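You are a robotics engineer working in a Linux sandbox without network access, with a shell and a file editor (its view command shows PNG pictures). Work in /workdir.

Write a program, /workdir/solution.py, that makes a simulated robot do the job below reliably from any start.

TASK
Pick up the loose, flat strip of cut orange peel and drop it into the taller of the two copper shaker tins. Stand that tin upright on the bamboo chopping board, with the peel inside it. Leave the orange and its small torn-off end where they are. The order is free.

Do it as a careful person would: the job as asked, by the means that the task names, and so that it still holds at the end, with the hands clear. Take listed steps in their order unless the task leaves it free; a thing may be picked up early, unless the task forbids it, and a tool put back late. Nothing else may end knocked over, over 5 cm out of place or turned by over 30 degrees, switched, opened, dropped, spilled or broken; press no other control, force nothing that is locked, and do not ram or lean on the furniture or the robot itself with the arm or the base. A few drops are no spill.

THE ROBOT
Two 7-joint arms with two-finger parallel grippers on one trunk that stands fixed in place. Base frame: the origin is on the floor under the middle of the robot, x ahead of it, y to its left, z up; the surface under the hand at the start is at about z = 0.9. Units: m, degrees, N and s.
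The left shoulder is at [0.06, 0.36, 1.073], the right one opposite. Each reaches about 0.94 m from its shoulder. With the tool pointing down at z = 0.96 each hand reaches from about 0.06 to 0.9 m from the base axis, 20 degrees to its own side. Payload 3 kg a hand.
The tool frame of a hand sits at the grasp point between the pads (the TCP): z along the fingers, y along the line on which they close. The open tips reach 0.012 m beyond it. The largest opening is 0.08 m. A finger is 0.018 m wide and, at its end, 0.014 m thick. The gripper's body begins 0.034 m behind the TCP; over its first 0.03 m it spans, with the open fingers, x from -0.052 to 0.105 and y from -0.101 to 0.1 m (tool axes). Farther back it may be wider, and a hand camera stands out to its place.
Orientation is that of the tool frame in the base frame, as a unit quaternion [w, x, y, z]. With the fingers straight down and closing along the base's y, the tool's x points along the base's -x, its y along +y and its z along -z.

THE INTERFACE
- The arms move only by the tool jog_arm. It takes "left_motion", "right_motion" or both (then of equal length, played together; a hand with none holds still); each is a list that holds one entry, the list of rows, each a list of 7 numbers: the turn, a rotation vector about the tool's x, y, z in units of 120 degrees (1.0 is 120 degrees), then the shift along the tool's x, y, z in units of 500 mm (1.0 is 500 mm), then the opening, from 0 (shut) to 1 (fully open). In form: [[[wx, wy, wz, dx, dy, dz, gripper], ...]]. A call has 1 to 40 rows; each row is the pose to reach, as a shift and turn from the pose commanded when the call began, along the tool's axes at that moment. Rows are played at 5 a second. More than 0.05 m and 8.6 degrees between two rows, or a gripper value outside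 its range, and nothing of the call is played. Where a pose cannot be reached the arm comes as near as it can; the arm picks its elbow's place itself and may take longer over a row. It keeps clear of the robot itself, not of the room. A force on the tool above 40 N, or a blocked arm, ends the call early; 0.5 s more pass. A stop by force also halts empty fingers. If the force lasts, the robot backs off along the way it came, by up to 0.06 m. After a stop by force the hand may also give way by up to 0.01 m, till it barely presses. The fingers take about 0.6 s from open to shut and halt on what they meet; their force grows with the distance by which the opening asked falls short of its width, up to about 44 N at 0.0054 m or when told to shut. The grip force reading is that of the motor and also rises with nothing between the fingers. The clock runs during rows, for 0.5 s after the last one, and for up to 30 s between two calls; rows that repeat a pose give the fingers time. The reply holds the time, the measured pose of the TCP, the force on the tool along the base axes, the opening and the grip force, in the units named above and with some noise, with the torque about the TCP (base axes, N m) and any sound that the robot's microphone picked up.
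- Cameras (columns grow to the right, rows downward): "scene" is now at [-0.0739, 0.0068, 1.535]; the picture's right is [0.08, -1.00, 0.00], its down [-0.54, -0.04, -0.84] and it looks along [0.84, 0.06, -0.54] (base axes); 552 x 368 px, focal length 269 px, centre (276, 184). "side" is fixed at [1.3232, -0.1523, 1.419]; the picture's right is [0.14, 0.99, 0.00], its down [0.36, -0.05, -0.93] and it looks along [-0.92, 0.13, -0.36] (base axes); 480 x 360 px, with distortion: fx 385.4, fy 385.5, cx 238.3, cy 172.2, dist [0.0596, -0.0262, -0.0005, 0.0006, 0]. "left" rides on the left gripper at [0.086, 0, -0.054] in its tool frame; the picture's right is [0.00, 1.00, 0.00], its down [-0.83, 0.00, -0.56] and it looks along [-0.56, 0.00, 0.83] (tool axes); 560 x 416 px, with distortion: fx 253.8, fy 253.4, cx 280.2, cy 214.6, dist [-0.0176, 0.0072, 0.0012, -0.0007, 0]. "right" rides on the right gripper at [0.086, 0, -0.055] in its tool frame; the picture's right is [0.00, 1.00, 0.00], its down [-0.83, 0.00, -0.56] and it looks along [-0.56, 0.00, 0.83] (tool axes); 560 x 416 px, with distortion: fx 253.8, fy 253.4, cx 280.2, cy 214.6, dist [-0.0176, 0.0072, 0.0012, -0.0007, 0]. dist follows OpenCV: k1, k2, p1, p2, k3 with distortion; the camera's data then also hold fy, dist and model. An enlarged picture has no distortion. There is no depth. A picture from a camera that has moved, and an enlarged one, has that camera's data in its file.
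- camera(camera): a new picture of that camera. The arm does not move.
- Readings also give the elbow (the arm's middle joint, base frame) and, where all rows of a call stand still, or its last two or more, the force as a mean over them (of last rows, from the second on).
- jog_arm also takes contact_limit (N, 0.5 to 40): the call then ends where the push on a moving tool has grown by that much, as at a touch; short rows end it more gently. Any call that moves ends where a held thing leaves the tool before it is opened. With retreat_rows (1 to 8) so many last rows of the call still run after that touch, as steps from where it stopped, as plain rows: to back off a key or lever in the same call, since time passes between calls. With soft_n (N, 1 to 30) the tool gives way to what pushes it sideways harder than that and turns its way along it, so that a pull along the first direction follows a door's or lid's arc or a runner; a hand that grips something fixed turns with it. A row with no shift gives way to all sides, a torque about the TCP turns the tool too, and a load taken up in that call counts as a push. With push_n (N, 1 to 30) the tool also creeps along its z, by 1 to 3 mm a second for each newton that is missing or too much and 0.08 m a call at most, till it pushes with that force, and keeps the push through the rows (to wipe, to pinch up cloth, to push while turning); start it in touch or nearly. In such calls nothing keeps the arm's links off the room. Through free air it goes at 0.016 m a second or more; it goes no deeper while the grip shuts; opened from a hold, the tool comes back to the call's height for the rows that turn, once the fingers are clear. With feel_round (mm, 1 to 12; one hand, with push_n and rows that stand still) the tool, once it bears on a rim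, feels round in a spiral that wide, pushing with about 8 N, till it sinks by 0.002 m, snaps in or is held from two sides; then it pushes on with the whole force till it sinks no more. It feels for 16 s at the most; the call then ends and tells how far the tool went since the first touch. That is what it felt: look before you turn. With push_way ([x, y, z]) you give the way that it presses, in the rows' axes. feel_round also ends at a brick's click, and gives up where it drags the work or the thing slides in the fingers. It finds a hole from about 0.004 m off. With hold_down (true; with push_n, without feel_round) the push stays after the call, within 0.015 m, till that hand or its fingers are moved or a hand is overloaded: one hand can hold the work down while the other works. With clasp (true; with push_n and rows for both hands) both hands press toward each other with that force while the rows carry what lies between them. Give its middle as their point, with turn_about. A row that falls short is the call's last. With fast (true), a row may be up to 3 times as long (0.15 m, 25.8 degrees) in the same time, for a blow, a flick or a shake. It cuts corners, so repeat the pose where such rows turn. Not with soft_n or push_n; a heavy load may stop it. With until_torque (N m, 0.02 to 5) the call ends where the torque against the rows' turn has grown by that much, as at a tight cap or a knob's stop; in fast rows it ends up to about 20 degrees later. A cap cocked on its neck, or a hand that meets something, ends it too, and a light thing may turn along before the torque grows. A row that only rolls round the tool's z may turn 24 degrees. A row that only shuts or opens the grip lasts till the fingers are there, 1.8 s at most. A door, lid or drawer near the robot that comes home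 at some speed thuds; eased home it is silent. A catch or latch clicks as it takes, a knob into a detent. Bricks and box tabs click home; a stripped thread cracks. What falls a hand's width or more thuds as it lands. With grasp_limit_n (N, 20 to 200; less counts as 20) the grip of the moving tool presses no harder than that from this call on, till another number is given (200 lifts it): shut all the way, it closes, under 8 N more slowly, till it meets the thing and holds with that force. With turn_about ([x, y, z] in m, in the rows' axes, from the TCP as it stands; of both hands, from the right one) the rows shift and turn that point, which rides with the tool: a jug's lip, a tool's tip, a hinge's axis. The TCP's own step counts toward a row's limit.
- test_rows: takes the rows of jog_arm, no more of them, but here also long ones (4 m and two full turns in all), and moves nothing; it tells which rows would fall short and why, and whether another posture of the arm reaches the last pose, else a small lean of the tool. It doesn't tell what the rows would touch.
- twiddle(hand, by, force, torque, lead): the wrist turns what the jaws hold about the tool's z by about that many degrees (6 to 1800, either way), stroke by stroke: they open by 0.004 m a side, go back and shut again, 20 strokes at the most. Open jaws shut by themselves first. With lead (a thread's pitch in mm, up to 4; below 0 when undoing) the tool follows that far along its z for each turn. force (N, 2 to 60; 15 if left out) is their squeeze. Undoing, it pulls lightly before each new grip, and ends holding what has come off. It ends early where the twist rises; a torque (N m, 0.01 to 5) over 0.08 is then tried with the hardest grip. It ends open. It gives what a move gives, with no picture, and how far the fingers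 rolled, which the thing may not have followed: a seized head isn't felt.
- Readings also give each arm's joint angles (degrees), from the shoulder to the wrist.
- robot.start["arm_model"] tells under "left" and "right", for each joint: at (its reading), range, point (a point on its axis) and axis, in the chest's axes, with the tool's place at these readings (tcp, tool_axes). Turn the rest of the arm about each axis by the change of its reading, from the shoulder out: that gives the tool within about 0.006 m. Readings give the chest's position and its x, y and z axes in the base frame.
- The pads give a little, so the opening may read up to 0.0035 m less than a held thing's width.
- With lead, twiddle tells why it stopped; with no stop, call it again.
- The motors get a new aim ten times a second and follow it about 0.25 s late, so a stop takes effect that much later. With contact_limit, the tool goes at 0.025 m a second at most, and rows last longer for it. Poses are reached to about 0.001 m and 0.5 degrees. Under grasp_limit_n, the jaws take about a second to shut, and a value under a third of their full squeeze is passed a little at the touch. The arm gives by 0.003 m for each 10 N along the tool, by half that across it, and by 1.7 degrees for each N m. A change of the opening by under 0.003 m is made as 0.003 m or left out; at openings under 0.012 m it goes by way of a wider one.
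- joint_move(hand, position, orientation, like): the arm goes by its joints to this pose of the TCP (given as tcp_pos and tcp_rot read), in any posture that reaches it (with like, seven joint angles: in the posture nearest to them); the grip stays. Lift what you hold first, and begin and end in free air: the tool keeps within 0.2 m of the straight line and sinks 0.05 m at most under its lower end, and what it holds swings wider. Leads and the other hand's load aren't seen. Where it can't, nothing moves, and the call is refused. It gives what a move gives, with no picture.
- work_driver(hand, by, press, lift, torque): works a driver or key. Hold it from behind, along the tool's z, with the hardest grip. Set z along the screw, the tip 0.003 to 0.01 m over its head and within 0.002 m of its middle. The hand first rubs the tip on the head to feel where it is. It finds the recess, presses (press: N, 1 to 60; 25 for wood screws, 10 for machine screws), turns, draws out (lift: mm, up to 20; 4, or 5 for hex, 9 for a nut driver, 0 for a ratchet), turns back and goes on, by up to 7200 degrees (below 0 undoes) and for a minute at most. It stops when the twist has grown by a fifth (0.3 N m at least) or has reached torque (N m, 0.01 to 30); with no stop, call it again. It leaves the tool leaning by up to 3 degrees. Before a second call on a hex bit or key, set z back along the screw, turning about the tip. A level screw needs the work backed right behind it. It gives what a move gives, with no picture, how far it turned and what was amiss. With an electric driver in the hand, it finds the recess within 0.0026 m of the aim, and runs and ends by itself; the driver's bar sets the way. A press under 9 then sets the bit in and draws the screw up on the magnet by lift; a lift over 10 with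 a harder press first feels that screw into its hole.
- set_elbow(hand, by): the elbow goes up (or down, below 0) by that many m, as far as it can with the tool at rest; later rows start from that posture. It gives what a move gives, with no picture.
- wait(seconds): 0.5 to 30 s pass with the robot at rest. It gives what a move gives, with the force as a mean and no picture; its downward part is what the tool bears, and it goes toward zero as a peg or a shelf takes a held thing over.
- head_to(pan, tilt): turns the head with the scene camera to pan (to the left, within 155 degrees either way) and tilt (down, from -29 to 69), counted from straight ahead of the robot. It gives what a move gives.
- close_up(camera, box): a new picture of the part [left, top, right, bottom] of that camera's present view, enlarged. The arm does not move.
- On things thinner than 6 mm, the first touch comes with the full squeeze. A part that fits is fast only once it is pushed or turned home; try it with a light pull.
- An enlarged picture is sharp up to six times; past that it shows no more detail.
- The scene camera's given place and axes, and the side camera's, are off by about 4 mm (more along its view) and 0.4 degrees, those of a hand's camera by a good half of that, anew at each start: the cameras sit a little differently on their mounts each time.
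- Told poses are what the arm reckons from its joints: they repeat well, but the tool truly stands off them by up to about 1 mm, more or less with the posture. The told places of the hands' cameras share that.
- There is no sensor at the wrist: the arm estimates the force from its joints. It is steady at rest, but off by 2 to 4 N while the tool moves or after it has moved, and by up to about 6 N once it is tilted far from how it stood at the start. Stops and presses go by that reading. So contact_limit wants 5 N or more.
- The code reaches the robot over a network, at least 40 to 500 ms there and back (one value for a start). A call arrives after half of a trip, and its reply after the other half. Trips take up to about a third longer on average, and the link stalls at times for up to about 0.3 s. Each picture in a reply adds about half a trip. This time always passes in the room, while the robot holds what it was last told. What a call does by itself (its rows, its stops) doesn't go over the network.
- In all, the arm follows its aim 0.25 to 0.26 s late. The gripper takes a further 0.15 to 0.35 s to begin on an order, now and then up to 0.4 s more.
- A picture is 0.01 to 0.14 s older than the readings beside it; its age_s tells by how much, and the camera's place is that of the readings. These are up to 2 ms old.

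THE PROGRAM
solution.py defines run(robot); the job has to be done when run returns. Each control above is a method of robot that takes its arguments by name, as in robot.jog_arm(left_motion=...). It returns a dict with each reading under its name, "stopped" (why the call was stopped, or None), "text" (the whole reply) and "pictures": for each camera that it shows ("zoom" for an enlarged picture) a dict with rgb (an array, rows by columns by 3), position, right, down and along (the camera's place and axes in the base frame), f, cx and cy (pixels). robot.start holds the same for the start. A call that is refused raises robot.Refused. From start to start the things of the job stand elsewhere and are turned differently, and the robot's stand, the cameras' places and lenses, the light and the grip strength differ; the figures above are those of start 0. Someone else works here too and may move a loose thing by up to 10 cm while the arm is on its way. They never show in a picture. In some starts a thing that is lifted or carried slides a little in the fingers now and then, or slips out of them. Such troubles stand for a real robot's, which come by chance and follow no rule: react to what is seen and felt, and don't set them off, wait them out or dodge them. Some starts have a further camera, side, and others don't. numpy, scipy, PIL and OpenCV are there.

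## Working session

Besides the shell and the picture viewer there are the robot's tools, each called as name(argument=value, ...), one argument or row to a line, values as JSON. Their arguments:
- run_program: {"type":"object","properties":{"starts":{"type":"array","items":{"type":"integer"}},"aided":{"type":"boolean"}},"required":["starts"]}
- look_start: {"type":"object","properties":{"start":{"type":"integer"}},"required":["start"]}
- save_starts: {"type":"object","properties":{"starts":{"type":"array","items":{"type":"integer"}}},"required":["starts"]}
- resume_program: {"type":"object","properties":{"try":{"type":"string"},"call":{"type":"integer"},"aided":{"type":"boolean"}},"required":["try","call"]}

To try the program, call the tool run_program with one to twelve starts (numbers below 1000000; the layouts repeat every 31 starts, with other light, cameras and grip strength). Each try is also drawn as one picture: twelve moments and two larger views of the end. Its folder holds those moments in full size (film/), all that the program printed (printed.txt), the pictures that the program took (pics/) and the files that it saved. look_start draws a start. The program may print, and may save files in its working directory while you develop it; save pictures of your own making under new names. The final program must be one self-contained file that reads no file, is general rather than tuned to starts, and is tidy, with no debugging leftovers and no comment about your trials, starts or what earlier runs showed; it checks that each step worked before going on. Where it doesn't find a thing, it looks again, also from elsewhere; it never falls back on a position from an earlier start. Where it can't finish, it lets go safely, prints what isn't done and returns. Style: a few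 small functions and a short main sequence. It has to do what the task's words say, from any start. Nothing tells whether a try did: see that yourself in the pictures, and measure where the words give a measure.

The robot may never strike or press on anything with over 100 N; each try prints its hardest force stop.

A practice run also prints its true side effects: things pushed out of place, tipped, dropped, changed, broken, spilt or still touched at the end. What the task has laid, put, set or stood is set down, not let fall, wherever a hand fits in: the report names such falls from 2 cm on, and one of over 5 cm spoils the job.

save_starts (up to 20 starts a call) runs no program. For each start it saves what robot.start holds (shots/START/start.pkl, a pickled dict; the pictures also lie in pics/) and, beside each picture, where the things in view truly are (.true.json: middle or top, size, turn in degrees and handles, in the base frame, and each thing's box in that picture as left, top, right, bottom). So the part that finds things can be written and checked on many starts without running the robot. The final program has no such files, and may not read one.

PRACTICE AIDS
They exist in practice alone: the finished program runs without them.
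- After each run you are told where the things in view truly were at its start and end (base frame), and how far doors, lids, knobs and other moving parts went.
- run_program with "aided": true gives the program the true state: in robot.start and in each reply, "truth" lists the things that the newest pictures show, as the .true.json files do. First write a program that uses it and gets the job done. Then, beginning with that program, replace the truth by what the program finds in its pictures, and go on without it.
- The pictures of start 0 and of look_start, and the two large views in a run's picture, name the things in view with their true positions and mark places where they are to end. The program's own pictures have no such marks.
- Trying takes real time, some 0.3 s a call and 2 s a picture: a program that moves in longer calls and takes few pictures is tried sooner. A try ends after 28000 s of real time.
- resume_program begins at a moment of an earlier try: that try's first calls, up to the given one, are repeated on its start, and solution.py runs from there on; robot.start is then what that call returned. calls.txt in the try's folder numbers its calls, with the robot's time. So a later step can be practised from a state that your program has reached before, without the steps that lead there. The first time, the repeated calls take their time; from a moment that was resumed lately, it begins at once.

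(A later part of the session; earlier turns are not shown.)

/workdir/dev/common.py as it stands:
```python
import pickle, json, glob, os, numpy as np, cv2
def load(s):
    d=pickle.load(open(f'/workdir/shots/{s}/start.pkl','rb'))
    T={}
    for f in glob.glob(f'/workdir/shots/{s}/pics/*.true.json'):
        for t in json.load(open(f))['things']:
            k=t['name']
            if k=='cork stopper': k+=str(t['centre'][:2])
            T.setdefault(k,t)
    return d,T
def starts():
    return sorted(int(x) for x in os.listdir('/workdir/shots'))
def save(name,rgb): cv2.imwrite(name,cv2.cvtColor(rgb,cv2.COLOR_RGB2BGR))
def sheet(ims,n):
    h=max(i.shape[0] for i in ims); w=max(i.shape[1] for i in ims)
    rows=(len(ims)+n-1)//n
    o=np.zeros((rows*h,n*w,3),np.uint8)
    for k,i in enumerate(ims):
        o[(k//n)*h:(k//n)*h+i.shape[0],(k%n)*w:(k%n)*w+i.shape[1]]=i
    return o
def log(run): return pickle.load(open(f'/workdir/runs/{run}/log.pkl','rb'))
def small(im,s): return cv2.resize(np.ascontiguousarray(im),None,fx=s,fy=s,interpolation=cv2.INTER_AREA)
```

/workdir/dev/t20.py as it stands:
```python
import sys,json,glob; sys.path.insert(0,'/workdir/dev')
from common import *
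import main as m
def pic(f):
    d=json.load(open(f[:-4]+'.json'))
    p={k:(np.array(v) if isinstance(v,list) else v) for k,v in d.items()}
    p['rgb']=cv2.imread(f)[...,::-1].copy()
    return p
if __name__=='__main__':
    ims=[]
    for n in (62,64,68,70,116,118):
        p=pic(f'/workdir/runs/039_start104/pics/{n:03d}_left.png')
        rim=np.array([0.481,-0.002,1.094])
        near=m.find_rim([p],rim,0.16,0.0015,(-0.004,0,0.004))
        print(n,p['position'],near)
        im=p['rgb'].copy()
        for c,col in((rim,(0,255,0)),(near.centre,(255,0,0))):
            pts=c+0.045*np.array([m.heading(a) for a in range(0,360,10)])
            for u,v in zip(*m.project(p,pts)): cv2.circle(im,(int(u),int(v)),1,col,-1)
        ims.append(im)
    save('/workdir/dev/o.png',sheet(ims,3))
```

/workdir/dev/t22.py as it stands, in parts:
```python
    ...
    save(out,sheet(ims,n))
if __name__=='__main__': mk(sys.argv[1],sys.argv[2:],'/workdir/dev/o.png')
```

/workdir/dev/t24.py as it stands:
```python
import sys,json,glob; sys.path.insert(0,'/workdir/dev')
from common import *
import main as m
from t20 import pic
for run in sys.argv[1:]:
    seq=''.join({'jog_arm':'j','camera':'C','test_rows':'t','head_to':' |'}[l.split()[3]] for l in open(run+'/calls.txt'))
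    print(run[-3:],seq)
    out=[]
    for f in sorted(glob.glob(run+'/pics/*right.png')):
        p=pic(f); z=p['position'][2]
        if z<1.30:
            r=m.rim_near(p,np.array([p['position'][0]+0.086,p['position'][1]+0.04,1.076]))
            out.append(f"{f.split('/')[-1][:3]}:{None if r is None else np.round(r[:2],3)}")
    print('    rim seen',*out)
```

View /workdir/runs/043_start127/film.png

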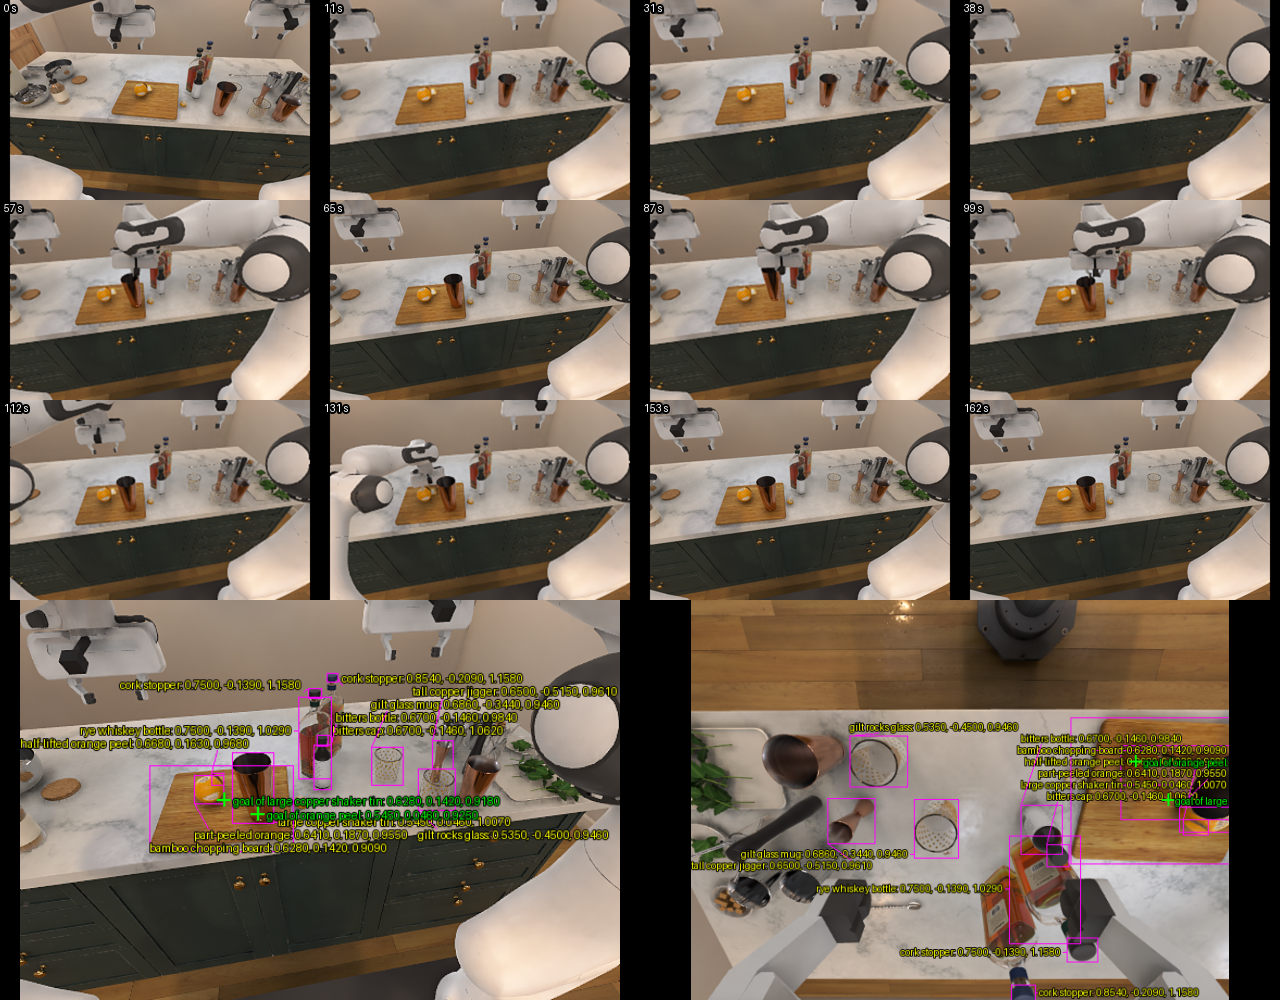

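run_program(
  starts=[134,135,136,137,138,139,140,141,142,143,144,145],
)

```text
start 134: the program ran to its end; ended at 109 s after 63 calls; force stops 0; side effects: none; picture: runs/045_start134/film.png
truly, at the start (base frame, m): orange peel middle [0.701, 0.201, 0.923]; large copper shaker tin middle [0.524, -0.142, 0.988], turned 116.0 degrees; chopping board top [0.628, 0.192, 0.918], turned 88.0 degrees; cork stopper middle [0.75, -0.089, 1.158], turned 129.0 degrees; bitters cap middle [0.67, -0.096, 1.062], turned 112.0 degrees; part-peeled orange middle [0.641, 0.237, 0.955], turned 90.0 degrees; half-lifted orange peel middle [0.668, 0.213, 0.968], turned 90.0 degrees; cork stopper middle [0.854, -0.159, 1.158], turned 142.0 degrees; bamboo chopping board middle [0.628, 0.192, 0.909], turned 88.0 degrees; bitters bottle middle [0.67, -0.096, 0.984], turned 112.0 degrees; rye whiskey bottle middle [0.75, -0.089, 1.029], turned 129.0 degrees; gilt glass mug middle [0.686, -0.294, 0.946], turned 18.0 degrees
truly, at the end (base frame, m): orange peel middle [0.563, 0.092, 0.943]; large copper shaker tin middle [0.563, 0.094, 1.007], turned 116.0 degrees; chopping board top [0.628, 0.192, 0.918], turned 88.0 degrees; part-peeled orange middle [0.641, 0.237, 0.955], turned 90.0 degrees; half-lifted orange peel middle [0.668, 0.213, 0.968], turned 90.0 degrees; cork stopper middle [0.75, -0.089, 1.158], turned 129.0 degrees; bitters cap middle [0.67, -0.096, 1.062], turned 112.0 degrees; bamboo chopping board middle [0.628, 0.192, 0.909], turned 88.0 degrees; cork stopper middle [0.854, -0.159, 1.158], turned 142.0 degrees; gilt rocks glass middle [0.535, -0.4, 0.946], turned 110.0 degrees; tall copper jigger middle [0.65, -0.465, 0.961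], turned 90.0 degrees; small copper shaker tin middle [0.525, -0.515, 0.964], turned 90.0 degrees; gilt glass mug middle [0.686, -0.294, 0.946], turned 18.0 degrees; bitters bottle middle [0.67, -0.096, 0.984], turned 112.0 degrees
truly, parts that move: syrup pump slides from 0 (shut) to 13 (open) mm: -0 at the start, -0 to -0 on the way, -0 at the end
Done: the tall tin stands on the board with the peel inside it.

start 135: the program ran to its end; ended at 178 s after 86 calls; force stops 0; side effects: none; picture: runs/045_start135/film.png
truly, at the start (base frame, m): orange peel middle [0.651, 0.101, 0.923]; large copper shaker tin middle [0.505, -0.219, 0.988], turned -130.0 degrees; chopping board top [0.578, 0.092, 0.918], turned 88.0 degrees; cork stopper middle [0.7, -0.189, 1.158], turned 129.0 degrees; bitters cap middle [0.62, -0.196, 1.062], turned 112.0 degrees; cork stopper middle [0.804, -0.259, 1.158], turned 142.0 degrees; bitters bottle middle [0.62, -0.196, 0.984], turned 112.0 degrees; part-peeled orange middle [0.591, 0.137, 0.955], turned 90.0 degrees; half-lifted orange peel middle [0.618, 0.113, 0.968], turned 90.0 degrees; rye whiskey bottle middle [0.7, -0.189, 1.029], turned 129.0 degrees; torn orange end middle [0.532, -0.117, 0.917], turned 90.0 degrees
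truly, at the end (base frame, m): orange peel middle [0.514, -0.003, 0.936]; large copper shaker tin middle [0.509, -0.003, 1.007], turned 159.0 degrees; chopping board top [0.578, 0.092, 0.918], turned 88.0 degrees; cork stopper middle [0.7, -0.189, 1.158], turned 129.0 degrees; bitters cap middle [0.62, -0.196, 1.062], turned 112.0 degrees; cork stopper middle [0.804, -0.259, 1.158], turned 142.0 degrees; part-peeled orange middle [0.591, 0.137, 0.955], turned 90.0 degrees; half-lifted orange peel middle [0.618, 0.113, 0.968], turned 90.0 degrees; bitters bottle middle [0.62, -0.196, 0.984], turned 112.0 degrees; rye whiskey bottle middle [0.7, -0.189, 1.029], turned 129.0 degrees; bamboo chopping board middle [0.578, 0.092, 0.909], turned 88.0 degrees; gilt glass mug middle [0.636, -0.394, 0.946], turned 18.0 degrees; wheat whiskey bottle middle [0.804, -0.259, 1.029], turned 142.0 degrees; gilt rocks glass middle [0.485, -0.5, 0.946], turned 110.0 degrees
truly, parts that move: syrup pump slides from 0 (shut) to 13 (open) mm: -0 at the start, -0 to -0 on the way, -0 at the end
Done: the tall tin stands on the board with the peel inside it.

start 136: the program ran to its end; ended at 108 s after 64 calls; force stops 0; side effects: none; picture: runs/045_start136/film.png
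truly, at the start (base frame, m): orange peel middle [0.651, 0.151, 0.923]; large copper shaker tin middle [0.503, -0.157, 0.988], turned -86.0 degrees; chopping board top [0.578, 0.142, 0.918], turned 88.0 degrees; cork stopper middle [0.7, -0.139, 1.158], turned 129.0 degrees; bitters cap middle [0.62, -0.146, 1.062], turned 112.0 degrees; cork stopper middle [0.804, -0.209, 1.158], turned 142.0 degrees; half-lifted orange peel middle [0.618, 0.163, 0.968], turned 90.0 degrees; part-peeled orange middle [0.591, 0.187, 0.955], turned 90.0 degrees; bitters bottle middle [0.62, -0.146, 0.984], turned 112.0 degrees
truly, at the end (base frame, m): orange peel middle [0.505, 0.039, 0.943]; large copper shaker tin middle [0.504, 0.04, 1.007], turned -86.0 degrees; chopping board top [0.578, 0.142, 0.918], turned 88.0 degrees; cork stopper middle [0.7, -0.139, 1.158], turned 129.0 degrees; bitters cap middle [0.62, -0.146, 1.062], turned 112.0 degrees; part-peeled orange middle [0.591, 0.187, 0.955], turned 90.0 degrees; half-lifted orange peel middle [0.618, 0.163, 0.968], turned 90.0 degrees; cork stopper middle [0.804, -0.209, 1.158], turned 142.0 degrees; bamboo chopping board middle [0.578, 0.142, 0.909], turned 88.0 degrees; bitters bottle middle [0.62, -0.146, 0.984], turned 112.0 degrees; gilt glass mug middle [0.636, -0.344, 0.946], turned 18.0 degrees; rye whiskey bottle middle [0.7, -0.139, 1.029], turned 129.0 degrees; syrup pump middle [0.538, 0.65, 1.08], slid to -0.0 (shut 0.0, open 0.013); gilt rocks glass middle [0.485, -0.45, 0.946], turned 110.0 degrees; tall copper jigger middle [0.6, -0.515, 0.961], turned 90.0 degrees
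truly, parts that move: syrup pump slides from 0 (shut) to 13 (open) mm: -0 at the start, -0 to -0 on the way, -0 at the end
Done: the tall tin stands on the board with the peel inside it.

start 137: the program ran to its end; ended at 216 s after 112 calls; force stops 0; side effects: none; picture: runs/045_start137/film.png
truly, at the start (base frame, m): orange peel middle [0.701, 0.152, 0.923]; large copper shaker tin middle [0.53, -0.238, 0.988], turned 0.0 degrees; chopping board top [0.628, 0.143, 0.918], turned 88.0 degrees; cork stopper middle [0.75, -0.139, 1.158], turned 129.0 degrees; bitters cap middle [0.67, -0.145, 1.062], turned 112.0 degrees; cork stopper middle [0.854, -0.208, 1.158], turned 142.0 degrees; bitters bottle middle [0.67, -0.145, 0.984], turned 112.0 degrees; rye whiskey bottle middle [0.75, -0.139, 1.029], turned 129.0 degrees; gilt glass mug middle [0.687, -0.344, 0.946], turned 18.0 degrees; wheat whiskey bottle middle [0.854, -0.208, 1.029], turned 142.0 degrees; gilt rocks glass middle [0.535, -0.45, 0.946], turned 110.0 degrees; tall copper jigger middle [0.65, -0.515, 0.961], turned 90.0 degrees; torn orange end middle [0.582, -0.067, 0.917], turned 90.0 degrees
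truly, at the end (base frame, m): orange peel middle [0.551, 0.055, 0.943]; large copper shaker tin middle [0.553, 0.054, 1.007], turned 107.0 degrees; chopping board top [0.628, 0.144, 0.918], turned 87.0 degrees; cork stopper middle [0.75, -0.139, 1.158], turned 129.0 degrees; bitters cap middle [0.67, -0.145, 1.062], turned 112.0 degrees; part-peeled orange middle [0.641, 0.188, 0.955], turned 90.0 degrees; half-lifted orange peel middle [0.668, 0.164, 0.968], turned 90.0 degrees; cork stopper middle [0.854, -0.208, 1.158], turned 142.0 degrees; bamboo chopping board middle [0.628, 0.144, 0.909], turned 87.0 degrees; bitters bottle middle [0.67, -0.145, 0.984], turned 112.0 degrees; gilt rocks glass middle [0.535, -0.45, 0.946], turned 110.0 degrees; gilt glass mug middle [0.687, -0.344, 0.946], turned 18.0 degrees; syrup pump middle [0.588, 0.65, 1.08], slid to -0.0 (shut 0.0, open 0.013); rye whiskey bottle middle [0.75, -0.139, 1.029], turned 129.0 degrees; tall copper jigger middle [0.65, -0.515, 0.961], turned 90.0 degrees
truly, parts that move: syrup pump slides from 0 (shut) to 13 (open) mm: -0 at the start, -0 to -0 on the way, -0 at the end
Done: the tall tin stands on the board with the peel inside it.

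start 138: the program ran to its end; ended at 104 s after 63 calls; force stops 0; side effects: none; picture: runs/045_start138/film.png
truly, at the start (base frame, m): orange peel middle [0.651, 0.151, 0.923]; large copper shaker tin middle [0.477, -0.183, 0.988], turned -114.0 degrees; chopping board top [0.578, 0.142, 0.918], turned 88.0 degrees; cork stopper middle [0.7, -0.139, 1.158], turned 129.0 degrees; bitters cap middle [0.62, -0.146, 1.062], turned 112.0 degrees; half-lifted orange peel middle [0.618, 0.163, 0.968], turned 90.0 degrees; part-peeled orange middle [0.591, 0.187, 0.955], turned 90.0 degrees; cork stopper middle [0.804, -0.209, 1.158], turned 142.0 degrees; bamboo chopping board middle [0.578, 0.142, 0.909], turned 88.0 degrees; bitters bottle middle [0.62, -0.146, 0.984], turned 112.0 degrees
truly, at the end (base frame, m): orange peel middle [0.508, 0.046, 0.936]; large copper shaker tin middle [0.504, 0.041, 1.007], turned -106.0 degrees; chopping board top [0.578, 0.142, 0.918], turned 88.0 degrees; cork stopper middle [0.7, -0.139, 1.158], turned 129.0 degrees; bitters cap middle [0.62, -0.146, 1.062], turned 112.0 degrees; part-peeled orange middle [0.591, 0.187, 0.955], turned 90.0 degrees; half-lifted orange peel middle [0.618, 0.163, 0.968], turned 90.0 degrees; cork stopper middle [0.804, -0.209, 1.158], turned 142.0 degrees; bamboo chopping board middle [0.578, 0.142, 0.909], turned 88.0 degrees; bitters bottle middle [0.62, -0.146, 0.984], turned 112.0 degrees; gilt glass mug middle [0.636, -0.344, 0.946], turned 18.0 degrees; rye whiskey bottle middle [0.7, -0.139, 1.029], turned 129.0 degrees; gilt rocks glass middle [0.485, -0.45, 0.946], turned 110.0 degrees; tall copper jigger middle [0.6, -0.515, 0.961], turned 90.0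 degrees
truly, parts that move: syrup pump slides from 0 (shut) to 13 (open) mm: -0 at the start, -0 to -0 on the way, -0 at the end
Done: the tall tin stands on the board with the peel inside it.

start 139: the program ran to its end; ended at 118 s after 63 calls; force stops 0; side effects: none; picture: runs/045_start139/film.png
truly, at the start (base frame, m): orange peel middle [0.651, 0.101, 0.923]; large copper shaker tin middle [0.454, -0.298, 0.988], turned 57.0 degrees; chopping board top [0.578, 0.092, 0.918], turned 88.0 degrees; cork stopper middle [0.7, -0.189, 1.158], turned 129.0 degrees; bitters cap middle [0.62, -0.196, 1.062], turned 112.0 degrees; half-lifted orange peel middle [0.618, 0.113, 0.968], turned 90.0 degrees; cork stopper middle [0.804, -0.259, 1.158], turned 142.0 degrees; part-peeled orange middle [0.591, 0.137, 0.955], turned 90.0 degrees; bamboo chopping board middle [0.578, 0.092, 0.909], turned 88.0 degrees; bitters bottle middle [0.62, -0.196, 0.984], turned 112.0 degrees; rye whiskey bottle middle [0.7, -0.189, 1.029], turned 129.0 degrees
truly, at the end (base frame, m): orange peel middle [0.501, -0.005, 0.943]; large copper shaker tin middle [0.498, -0.005, 1.007], turned 52.0 degrees; chopping board top [0.578, 0.092, 0.918], turned 88.0 degrees; cork stopper middle [0.7, -0.189, 1.158], turned 129.0 degrees; bitters cap middle [0.62, -0.196, 1.062], turned 112.0 degrees; cork stopper middle [0.804, -0.259, 1.158], turned 142.0 degrees; part-peeled orange middle [0.591, 0.137, 0.955], turned 90.0 degrees; half-lifted orange peel middle [0.618, 0.113, 0.968], turned 90.0 degrees; syrup pump middle [0.538, 0.6, 1.08], slid to -0.0 (shut 0.0, open 0.013); bitters bottle middle [0.62, -0.196, 0.984], turned 112.0 degrees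; rye whiskey bottle middle [0.7, -0.189, 1.029], turned 129.0 degrees; bamboo chopping board middle [0.578, 0.092, 0.909], turned 88.0 degrees; gilt glass mug middle [0.636, -0.394, 0.946], turned 18.0 degrees; wheat whiskey bottle middle [0.804, -0.259, 1.029], turned 142.0 degrees; gilt rocks glass middle [0.485, -0.5, 0.946], turned 110.0 degrees
truly, parts that move: syrup pump slides from 0 (shut) to 13 (open) mm: -0 at the start, -0 to -0 on the way, -0 at the end
Done: the tall tin stands on the board with the peel inside it.

start 140: the program ran to its end; ended at 114 s after 63 calls; force stops 0; side effects: none; picture: runs/045_start140/film.png
truly, at the start (base frame, m): orange peel middle [0.701, 0.151, 0.923]; large copper shaker tin middle [0.526, -0.169, 0.988], turned -28.0 degrees; chopping board top [0.628, 0.142, 0.918], turned 88.0 degrees; cork stopper middle [0.75, -0.139, 1.158], turned 129.0 degrees; bitters cap middle [0.67, -0.146, 1.062], turned 112.0 degrees; half-lifted orange peel middle [0.668, 0.163, 0.968], turned 90.0 degrees; part-peeled orange middle [0.641, 0.187, 0.955], turned 90.0 degrees; cork stopper middle [0.854, -0.209, 1.158], turned 142.0 degrees; bitters bottle middle [0.67, -0.146, 0.984], turned 112.0 degrees; bamboo chopping board middle [0.628, 0.142, 0.909], turned 88.0 degrees; rye whiskey bottle middle [0.75, -0.139, 1.029], turned 129.0 degrees; gilt glass mug middle [0.686, -0.344, 0.946], turned 18.0 degrees; syrup pump middle [0.588, 0.65, 1.08], slid to -0.0 (shut 0.0, open 0.013); torn orange end middle [0.582, -0.067, 0.917], turned 90.0 degrees; gilt rocks glass middle [0.535, -0.45, 0.946], turned 110.0 degrees
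truly, at the end (base frame, m): orange peel middle [0.556, 0.048, 0.938]; large copper shaker tin middle [0.551, 0.05, 1.007], turned -26.0 degrees; chopping board top [0.628, 0.142, 0.918], turned 88.0 degrees; cork stopper middle [0.75, -0.139, 1.158], turned 129.0 degrees; bitters cap middle [0.67, -0.146, 1.062], turned 112.0 degrees; part-peeled orange middle [0.641, 0.187, 0.955], turned 90.0 degrees; half-lifted orange peel middle [0.668, 0.163, 0.968], turned 90.0 degrees; cork stopper middle [0.854, -0.209, 1.158], turned 142.0 degrees; bamboo chopping board middle [0.628, 0.142, 0.909], turned 88.0 degrees; bitters bottle middle [0.67, -0.146, 0.984], turned 112.0 degrees; gilt rocks glass middle [0.535, -0.45, 0.946], turned 110.0 degrees; gilt glass mug middle [0.686, -0.344, 0.946], turned 18.0 degrees; syrup pump middle [0.588, 0.65, 1.08], slid to -0.0 (shut 0.0, open 0.013); rye whiskey bottle middle [0.75, -0.139, 1.029], turned 129.0 degrees; tall copper jigger middle [0.65, -0.515, 0.961], turned 90.0 degrees
truly, parts that move: syrup pump slides from 0 (shut) to 13 (open) mm: -0 at the start, -0 to -0 on the way, -0 at the end
Done: the tall tin stands on the board with the peel inside it.

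start 141: the program ran to its end; ended at 101 s after 62 calls; force stops 0; side effects: none; picture: runs/045_start141/film.png
truly, at the start (base frame, m): orange peel middle [0.701, 0.151, 0.923]; large copper shaker tin middle [0.542, -0.213, 0.988], turned 156.0 degrees; chopping board top [0.628, 0.142, 0.918], turned 88.0 degrees; bitters cap middle [0.67, -0.146, 1.062], turned 112.0 degrees; cork stopper middle [0.75, -0.139, 1.158], turned 129.0 degrees; cork stopper middle [0.854, -0.209, 1.158], turned 142.0 degrees; bitters bottle middle [0.67, -0.146, 0.984], turned 112.0 degrees; half-lifted orange peel middle [0.668, 0.163, 0.968], turned 90.0 degrees; part-peeled orange middle [0.641, 0.187, 0.955], turned 90.0 degrees; gilt rocks glass middle [0.535, -0.45, 0.946], turned 110.0 degrees; gilt glass mug middle [0.686, -0.344, 0.946], turned 18.0 degrees; rye whiskey bottle middle [0.75, -0.139, 1.029], turned 129.0 degrees; tall copper jigger middle [0.65, -0.515, 0.961], turned 90.0 degrees; bamboo chopping board middle [0.628, 0.142, 0.909], turned 88.0 degrees; small copper shaker tin middle [0.525, -0.565, 0.964], turned 90.0 degrees; torn orange end middle [0.582, -0.067, 0.917], turned 90.0 degrees
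truly, at the end (base frame, m): orange peel middle [0.557, 0.04, 0.943]; large copper shaker tin middle [0.558, 0.042, 1.007], turned 156.0 degrees; chopping board top [0.628, 0.142, 0.918], turned 88.0 degrees; cork stopper middle [0.75, -0.139, 1.158], turned 129.0 degrees; bitters cap middle [0.67, -0.146, 1.062], turned 112.0 degrees; part-peeled orange middle [0.641, 0.187, 0.955], turned 90.0 degrees; half-lifted orange peel middle [0.668, 0.163, 0.968], turned 90.0 degrees; cork stopper middle [0.854, -0.209, 1.158], turned 142.0 degrees; bamboo chopping board middle [0.628, 0.142, 0.909], turned 88.0 degrees; bitters bottle middle [0.67, -0.146, 0.984], turned 112.0 degrees; gilt rocks glass middle [0.535, -0.45, 0.946], turned 110.0 degrees; gilt glass mug middle [0.686, -0.344, 0.946], turned 18.0 degrees; syrup pump middle [0.588, 0.65, 1.08], slid to -0.0 (shut 0.0, open 0.013); rye whiskey bottle middle [0.75, -0.139, 1.029], turned 129.0 degrees; tall copper jigger middle [0.65, -0.515, 0.961], turned 90.0 degrees
truly, parts that move: syrup pump slides from 0 (shut) to 13 (open) mm: -0 at the start, -0 to -0 on the way, -0 at the end
Done: the tall tin stands on the board with the peel inside it.

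start 142: the program ran to its end; ended at 106 s after 64 calls; force stops 0; side effects: none; picture: runs/045_start142/film.png
truly, at the start (base frame, m): orange peel middle [0.701, 0.201, 0.923]; large copper shaker tin middle [0.558, -0.132, 0.988], turned 77.0 degrees; chopping board top [0.628, 0.192, 0.918], turned 88.0 degrees; cork stopper middle [0.75, -0.089, 1.158], turned 129.0 degrees; bitters cap middle [0.67, -0.096, 1.062], turned 112.0 degrees; part-peeled orange middle [0.641, 0.237, 0.955], turned 90.0 degrees; half-lifted orange peel middle [0.668, 0.213, 0.968], turned 90.0 degrees; cork stopper middle [0.854, -0.159, 1.158], turned 142.0 degrees
truly, at the end (base frame, m): orange peel middle [0.558, 0.091, 0.936]; large copper shaker tin middle [0.556, 0.085, 1.007], turned 77.0 degrees; chopping board top [0.628, 0.192, 0.918], turned 88.0 degrees; part-peeled orange middle [0.641, 0.237, 0.955], turned 90.0 degrees; half-lifted orange peel middle [0.668, 0.213, 0.968], turned 90.0 degrees; cork stopper middle [0.75, -0.089, 1.158], turned 129.0 degrees; bitters cap middle [0.67, -0.096, 1.062], turned 112.0 degrees; bamboo chopping board middle [0.628, 0.192, 0.909], turned 88.0 degrees; cork stopper middle [0.854, -0.159, 1.158], turned 142.0 degrees; gilt rocks glass middle [0.535, -0.4, 0.946], turned 110.0 degrees; tall copper jigger middle [0.65, -0.465, 0.961], turned 90.0 degrees; small copper shaker tin middle [0.525, -0.515, 0.964], turned 90.0 degrees; gilt glass mug middle [0.686, -0.294, 0.946], turned 18.0 degrees; bitters bottle middle [0.67, -0.096, 0.984], turned 112.0 degrees
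truly, parts that move: syrup pump slides from 0 (shut) to 13 (open) mm: -0 at the start, -0 to -0 on the way, -0 at the end
Done: the tall tin stands on the board with the peel inside it.

start 143: the program ran to its end; ended at 144 s after 80 calls; force stops 0; side effects: none; picture: runs/045_start143/film.png
truly, at the start (base frame, m): orange peel middle [0.701, 0.151, 0.923]; large copper shaker tin middle [0.515, -0.192, 0.988], turned -84.0 degrees; chopping board top [0.628, 0.142, 0.918], turned 88.0 degrees; cork stopper middle [0.75, -0.139, 1.158], turned 129.0 degrees; bitters cap middle [0.67, -0.146, 1.062], turned 112.0 degrees; part-peeled orange middle [0.641, 0.187, 0.955], turned 90.0 degrees; half-lifted orange peel middle [0.668, 0.163, 0.968], turned 90.0 degrees; bamboo chopping board middle [0.628, 0.142, 0.909], turned 88.0 degrees; cork stopper middle [0.854, -0.209, 1.158], turned 142.0 degrees
truly, at the end (base frame, m): orange peel middle [0.526, 0.052, 0.936]; large copper shaker tin middle [0.523, 0.046, 1.007], turned -75.0 degrees; chopping board top [0.628, 0.142, 0.918], turned 88.0 degrees; cork stopper middle [0.75, -0.139, 1.158], turned 129.0 degrees; bitters cap middle [0.67, -0.146, 1.062], turned 112.0 degrees; part-peeled orange middle [0.641, 0.187, 0.955], turned 90.0 degrees; half-lifted orange peel middle [0.668, 0.163, 0.968], turned 90.0 degrees; cork stopper middle [0.854, -0.209, 1.158], turned 142.0 degrees; bamboo chopping board middle [0.628, 0.142, 0.909], turned 88.0 degrees; bitters bottle middle [0.67, -0.146, 0.984], turned 112.0 degrees; gilt rocks glass middle [0.535, -0.45, 0.946], turned 110.0 degrees; gilt glass mug middle [0.686, -0.344, 0.946], turned 18.0 degrees; syrup pump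 middle [0.588, 0.65, 1.08], slid to -0.0 (shut 0.0, open 0.013); rye whiskey bottle middle [0.75, -0.139, 1.029], turned 129.0 degrees; tall copper jigger middle [0.65, -0.515, 0.961], turned 90.0 degrees
truly, parts that move: syrup pump slides from 0 (shut) to 13 (open) mm: -0 at the start, -0 to -0 on the way, -0 at the end
Done: the tall tin stands on the board with the peel inside it.

start 144: the program ran to its end; ended at 127 s after 78 calls; force stops 0; side effects: none; picture: runs/045_start144/film.png
truly, at the start (base frame, m): orange peel middle [0.651, 0.101, 0.923]; large copper shaker tin middle [0.473, -0.22, 0.988], turned -122.0 degrees; chopping board top [0.578, 0.092, 0.918], turned 88.0 degrees; cork stopper middle [0.7, -0.189, 1.158], turned 129.0 degrees; bitters cap middle [0.62, -0.196, 1.062], turned 112.0 degrees; cork stopper middle [0.804, -0.259, 1.158], turned 142.0 degrees; half-lifted orange peel middle [0.618, 0.113, 0.968], turned 90.0 degrees; bitters bottle middle [0.62, -0.196, 0.984], turned 112.0 degrees; part-peeled orange middle [0.591, 0.137, 0.955], turned 90.0 degrees
truly, at the end (base frame, m): orange peel middle [0.507, -0.01, 0.936]; large copper shaker tin middle [0.505, -0.015, 1.007], turned -115.0 degrees; chopping board top [0.578, 0.092, 0.918], turned 88.0 degrees; cork stopper middle [0.7, -0.189, 1.158], turned 129.0 degrees; bitters cap middle [0.62, -0.196, 1.062], turned 112.0 degrees; cork stopper middle [0.804, -0.259, 1.158], turned 142.0 degrees; part-peeled orange middle [0.591, 0.137, 0.955], turned 90.0 degrees; half-lifted orange peel middle [0.618, 0.113, 0.968], turned 90.0 degrees; syrup pump middle [0.538, 0.6, 1.08], slid to -0.0 (shut 0.0, open 0.013); bitters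 bottle middle [0.62, -0.196, 0.984], turned 112.0 degrees; rye whiskey bottle middle [0.7, -0.189, 1.029], turned 129.0 degrees; bamboo chopping board middle [0.578, 0.092, 0.909], turned 88.0 degrees; gilt glass mug middle [0.636, -0.394, 0.946], turned 18.0 degrees; wheat whiskey bottle middle [0.804, -0.259, 1.029], turned 142.0 degrees; gilt rocks glass middle [0.485, -0.5, 0.946], turned 110.0 degrees
truly, parts that move: syrup pump slides from 0 (shut) to 13 (open) mm: -0 at the start, -0 to -0 on the way, -0 at the end
Done: the tall tin stands on the board with the peel inside it.

start 145: the program ran to its end; ended at 250 s after 120 calls; force stops 0; side effects: none; picture: runs/045_start145/film.png
truly, at the start (base frame, m): orange peel middle [0.651, 0.201, 0.923]; large copper shaker tin middle [0.479, -0.107, 0.988], turned 81.0 degrees; chopping board top [0.578, 0.192, 0.918], turned 88.0 degrees; cork stopper middle [0.7, -0.089, 1.158], turned 129.0 degrees; half-lifted orange peel middle [0.618, 0.213, 0.968], turned 90.0 degrees; part-peeled orange middle [0.591, 0.237, 0.955], turned 90.0 degrees; bitters cap middle [0.62, -0.096, 1.062], turned 112.0 degrees; bamboo chopping board middle [0.578, 0.192, 0.909], turned 88.0 degrees; cork stopper middle [0.804, -0.159, 1.158], turned 142.0 degrees; bitters bottle middle [0.62, -0.096, 0.984], turned 112.0 degrees
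truly, at the end (base frame, m): orange peel middle [0.493, 0.091, 0.937]; large copper shaker tin middle [0.489, 0.092, 1.007], turned -176.0 degrees; chopping board top [0.578, 0.192, 0.918], turned 88.0 degrees; cork stopper middle [0.7, -0.089, 1.158], turned 129.0 degrees; half-lifted orange peel middle [0.618, 0.213, 0.968], turned 90.0 degrees; part-peeled orange middle [0.591, 0.237, 0.955], turned 90.0 degrees; bitters cap middle [0.62, -0.096, 1.062], turned 112.0 degrees; cork stopper middle [0.804, -0.159, 1.158], turned 142.0 degrees; bamboo chopping board middle [0.578, 0.192, 0.909], turned 88.0 degrees; tall copper jigger middle [0.6, -0.465, 0.961], turned 90.0 degrees; gilt glass mug middle [0.636, -0.294, 0.946], turned 18.0 degrees; gilt rocks glass middle [0.485, -0.4, 0.946], turned 110.0 degrees; small copper shaker tin middle [0.475, -0.515, 0.964], turned 90.0 degrees; bitters bottle middle [0.62, -0.096, 0.984], turned 112.0 degrees; rye whiskey bottle middle [0.7, -0.089, 1.029], turned 129.0 degrees; black muddler middle [0.59, -0.575, 1.004], turned 90.0 degrees
truly, parts that move: syrup pump slides from 0 (shut) to 13 (open) mm: -0 at the start, -0 to -0 on the way, -0 at the end
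Done: the tall tin stands on the board with the peel inside it.
```

```bash
cd /workdir; python3 dev/t24.py runs/045_start{135,137,143,144,145}; md5sum solution.py runs/045_start145/solution.py runs/043_start104/solution.py; grep -n -E "open\(|pickle|truth|print" solution.py; python3 - <<'E'
import sys,glob; sys.path.insert(0,'/workdir/dev')
from common import *
ims=[]
for r in ('045_start135','045_start137','045_start145','043_start125'):
    fs=sorted(glob.glob(f'/workdir/runs/{r}/pics/*scene.png'))[1:]
    row=[]
    for f in fs[:6]:
        im=cv2.imread(f)[...,::-1]; h,w=im.shape[:2]
        im=cv2.resize(np.ascontiguousarray(im[int(h*.2):int(h*.72),int(w*.2):int(w*.8)]),(320,190))
        cv2.putText(im,r[-3:]+' '+f.split('/')[-1][:3],(5,16),0,0.5,(255,0,0),2); row.append(im)
    ims+=row+[np.zeros((190,320,3),np.uint8)]*(6-len(row))
save('/workdir/dev/o.png',sheet(ims,6))
E
```

```text
135  |jjCCCjCjjCjCjj |jjCCCjCjjCjjjjjjjjjjjjjjjjjjj |jjCCCtjCjCjCttjjjjjjjjjCjCjj |jjjCCCtjCjj
    rim seen 013:[ 0.506 -0.219] 017:None
137  |jjCCCjCjjCjCjj |jjCCCjCjjCjCjjjjjj |jjCCCjCjjCjjjjjjjjjjjjjjjjjjjjjjjjjj |jjCCCtjCjCjCttjjjjjjjjjCjCjj |jjjCCCtjCjj
    rim seen 013:[ 0.528 -0.239] 016:[ 0.55 -0.2 ] 031:[ 0.55  -0.198] 034:[ 0.55  -0.198]
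143  |jjCCCjCjjCjCjjjjj |jjCCCjCjjCjCjjjjjjjj |jjCCCtjCjCjCttjjjjjjjjjCjCjj |jjjCCCtjCjj
    rim seen 012:[ 0.513 -0.194] 015:[ 0.513 -0.195] 034:[ 0.51  -0.203] 037:[ 0.51  -0.204]
144  |jjCCCjCjjCjCjj |jjCCCjCjjCjCjjjjjjjjj |jjCCCtjCjCjCttjjjjjjjjjCjCjj |jjjCCCtjCjj
    rim seen 012:[ 0.469 -0.221] 015:[ 0.508 -0.327] 030:[ 0.506 -0.325] 033:[ 0.506 -0.325]
145  |jjCCCjCjjCjCjj |jjCCCjCjjCjjjjjjjjjjjjjjjjj |jjCCCjCjjCjjjjjjjjjjjjjjjjjjjjjjjjj |jjCCCtjCjCjCttjjjjjjjjjCjCjj |jjjCCCtjCjj
    rim seen 013:[ 0.481 -0.107] 016:None
2d9c86b4200a4b3706b8686f2634cdec  solution.py
2d9c86b4200a4b3706b8686f2634cdec  runs/045_start145/solution.py
2d9c86b4200a4b3706b8686f2634cdec  runs/043_start104/solution.py
576:                print("Done: the tall tin stands on the board with the peel inside it.")
581:        print(f"Not done: {undone} ({reason}).")
```

View /workdir/dev/o.png

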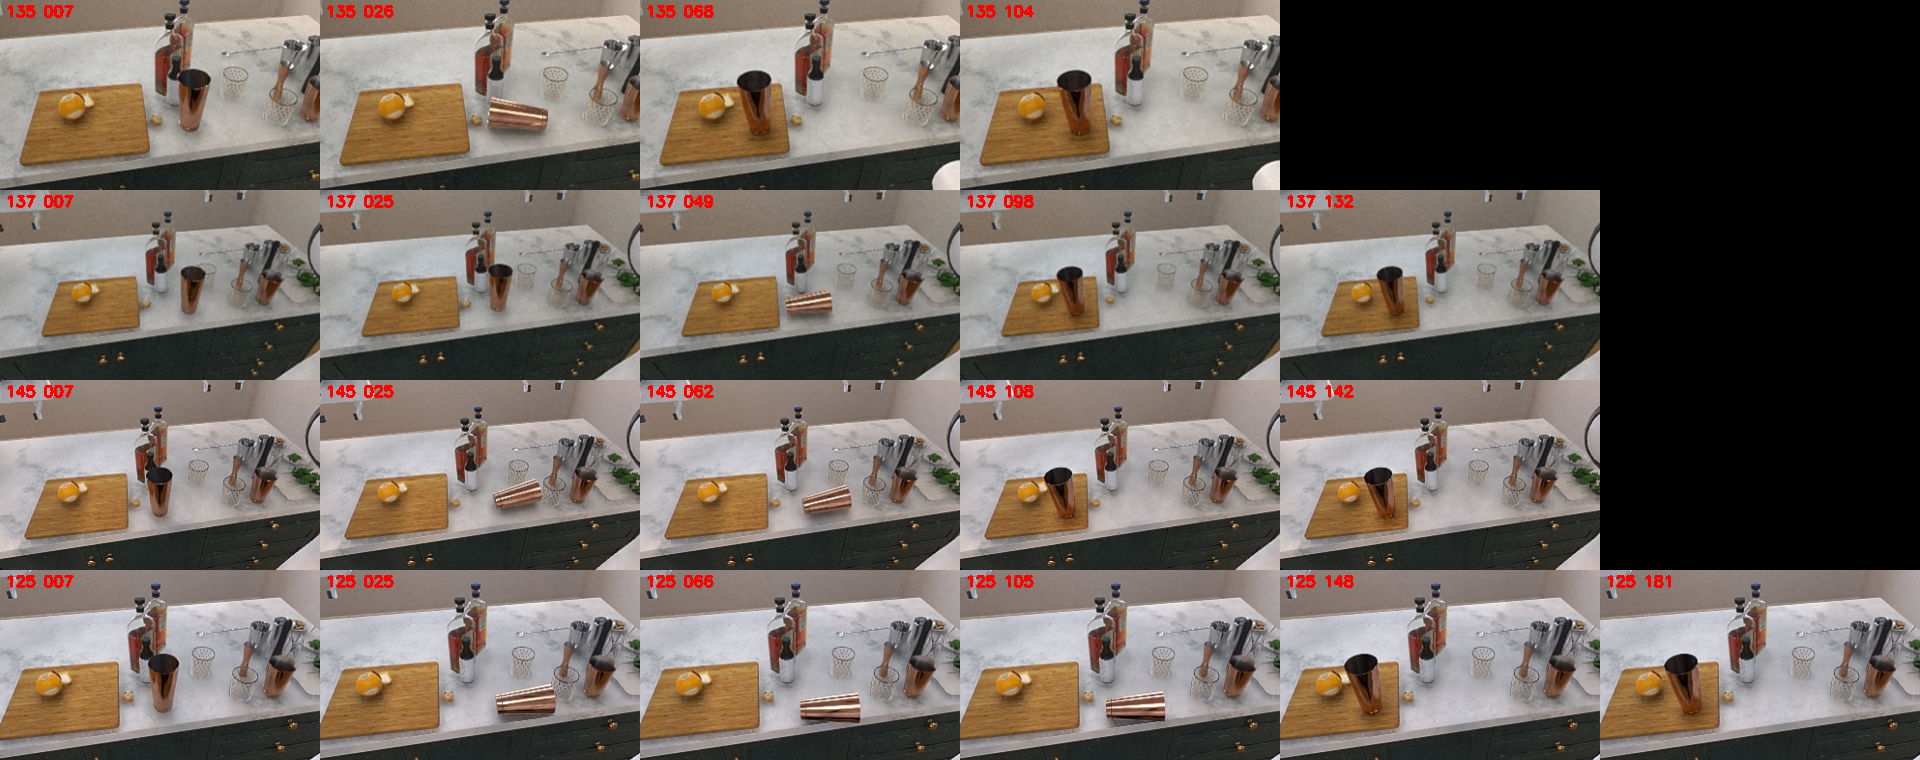

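View /workdir/runs/045_start137/film.png

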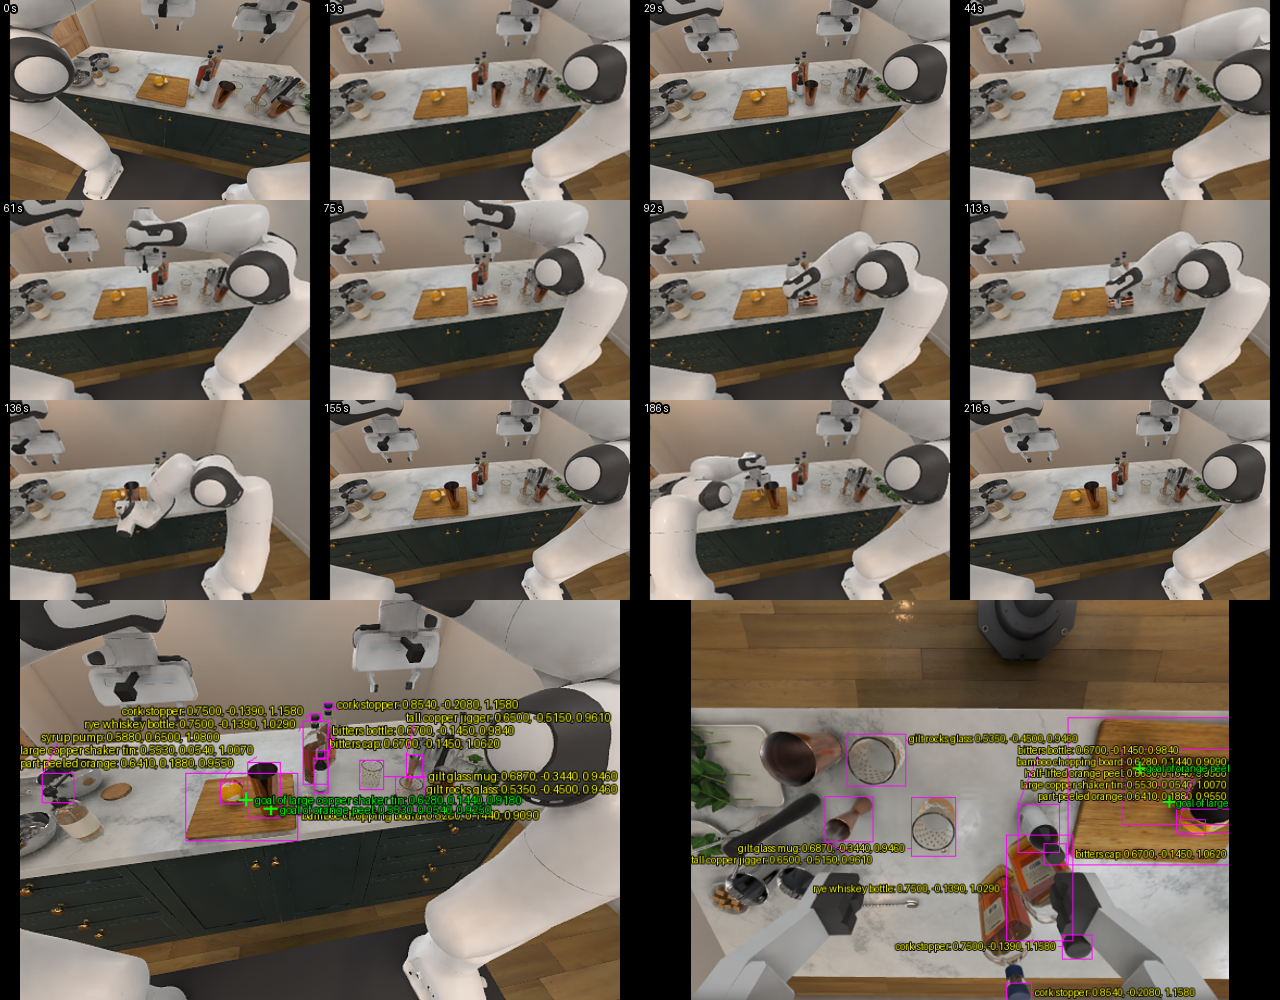

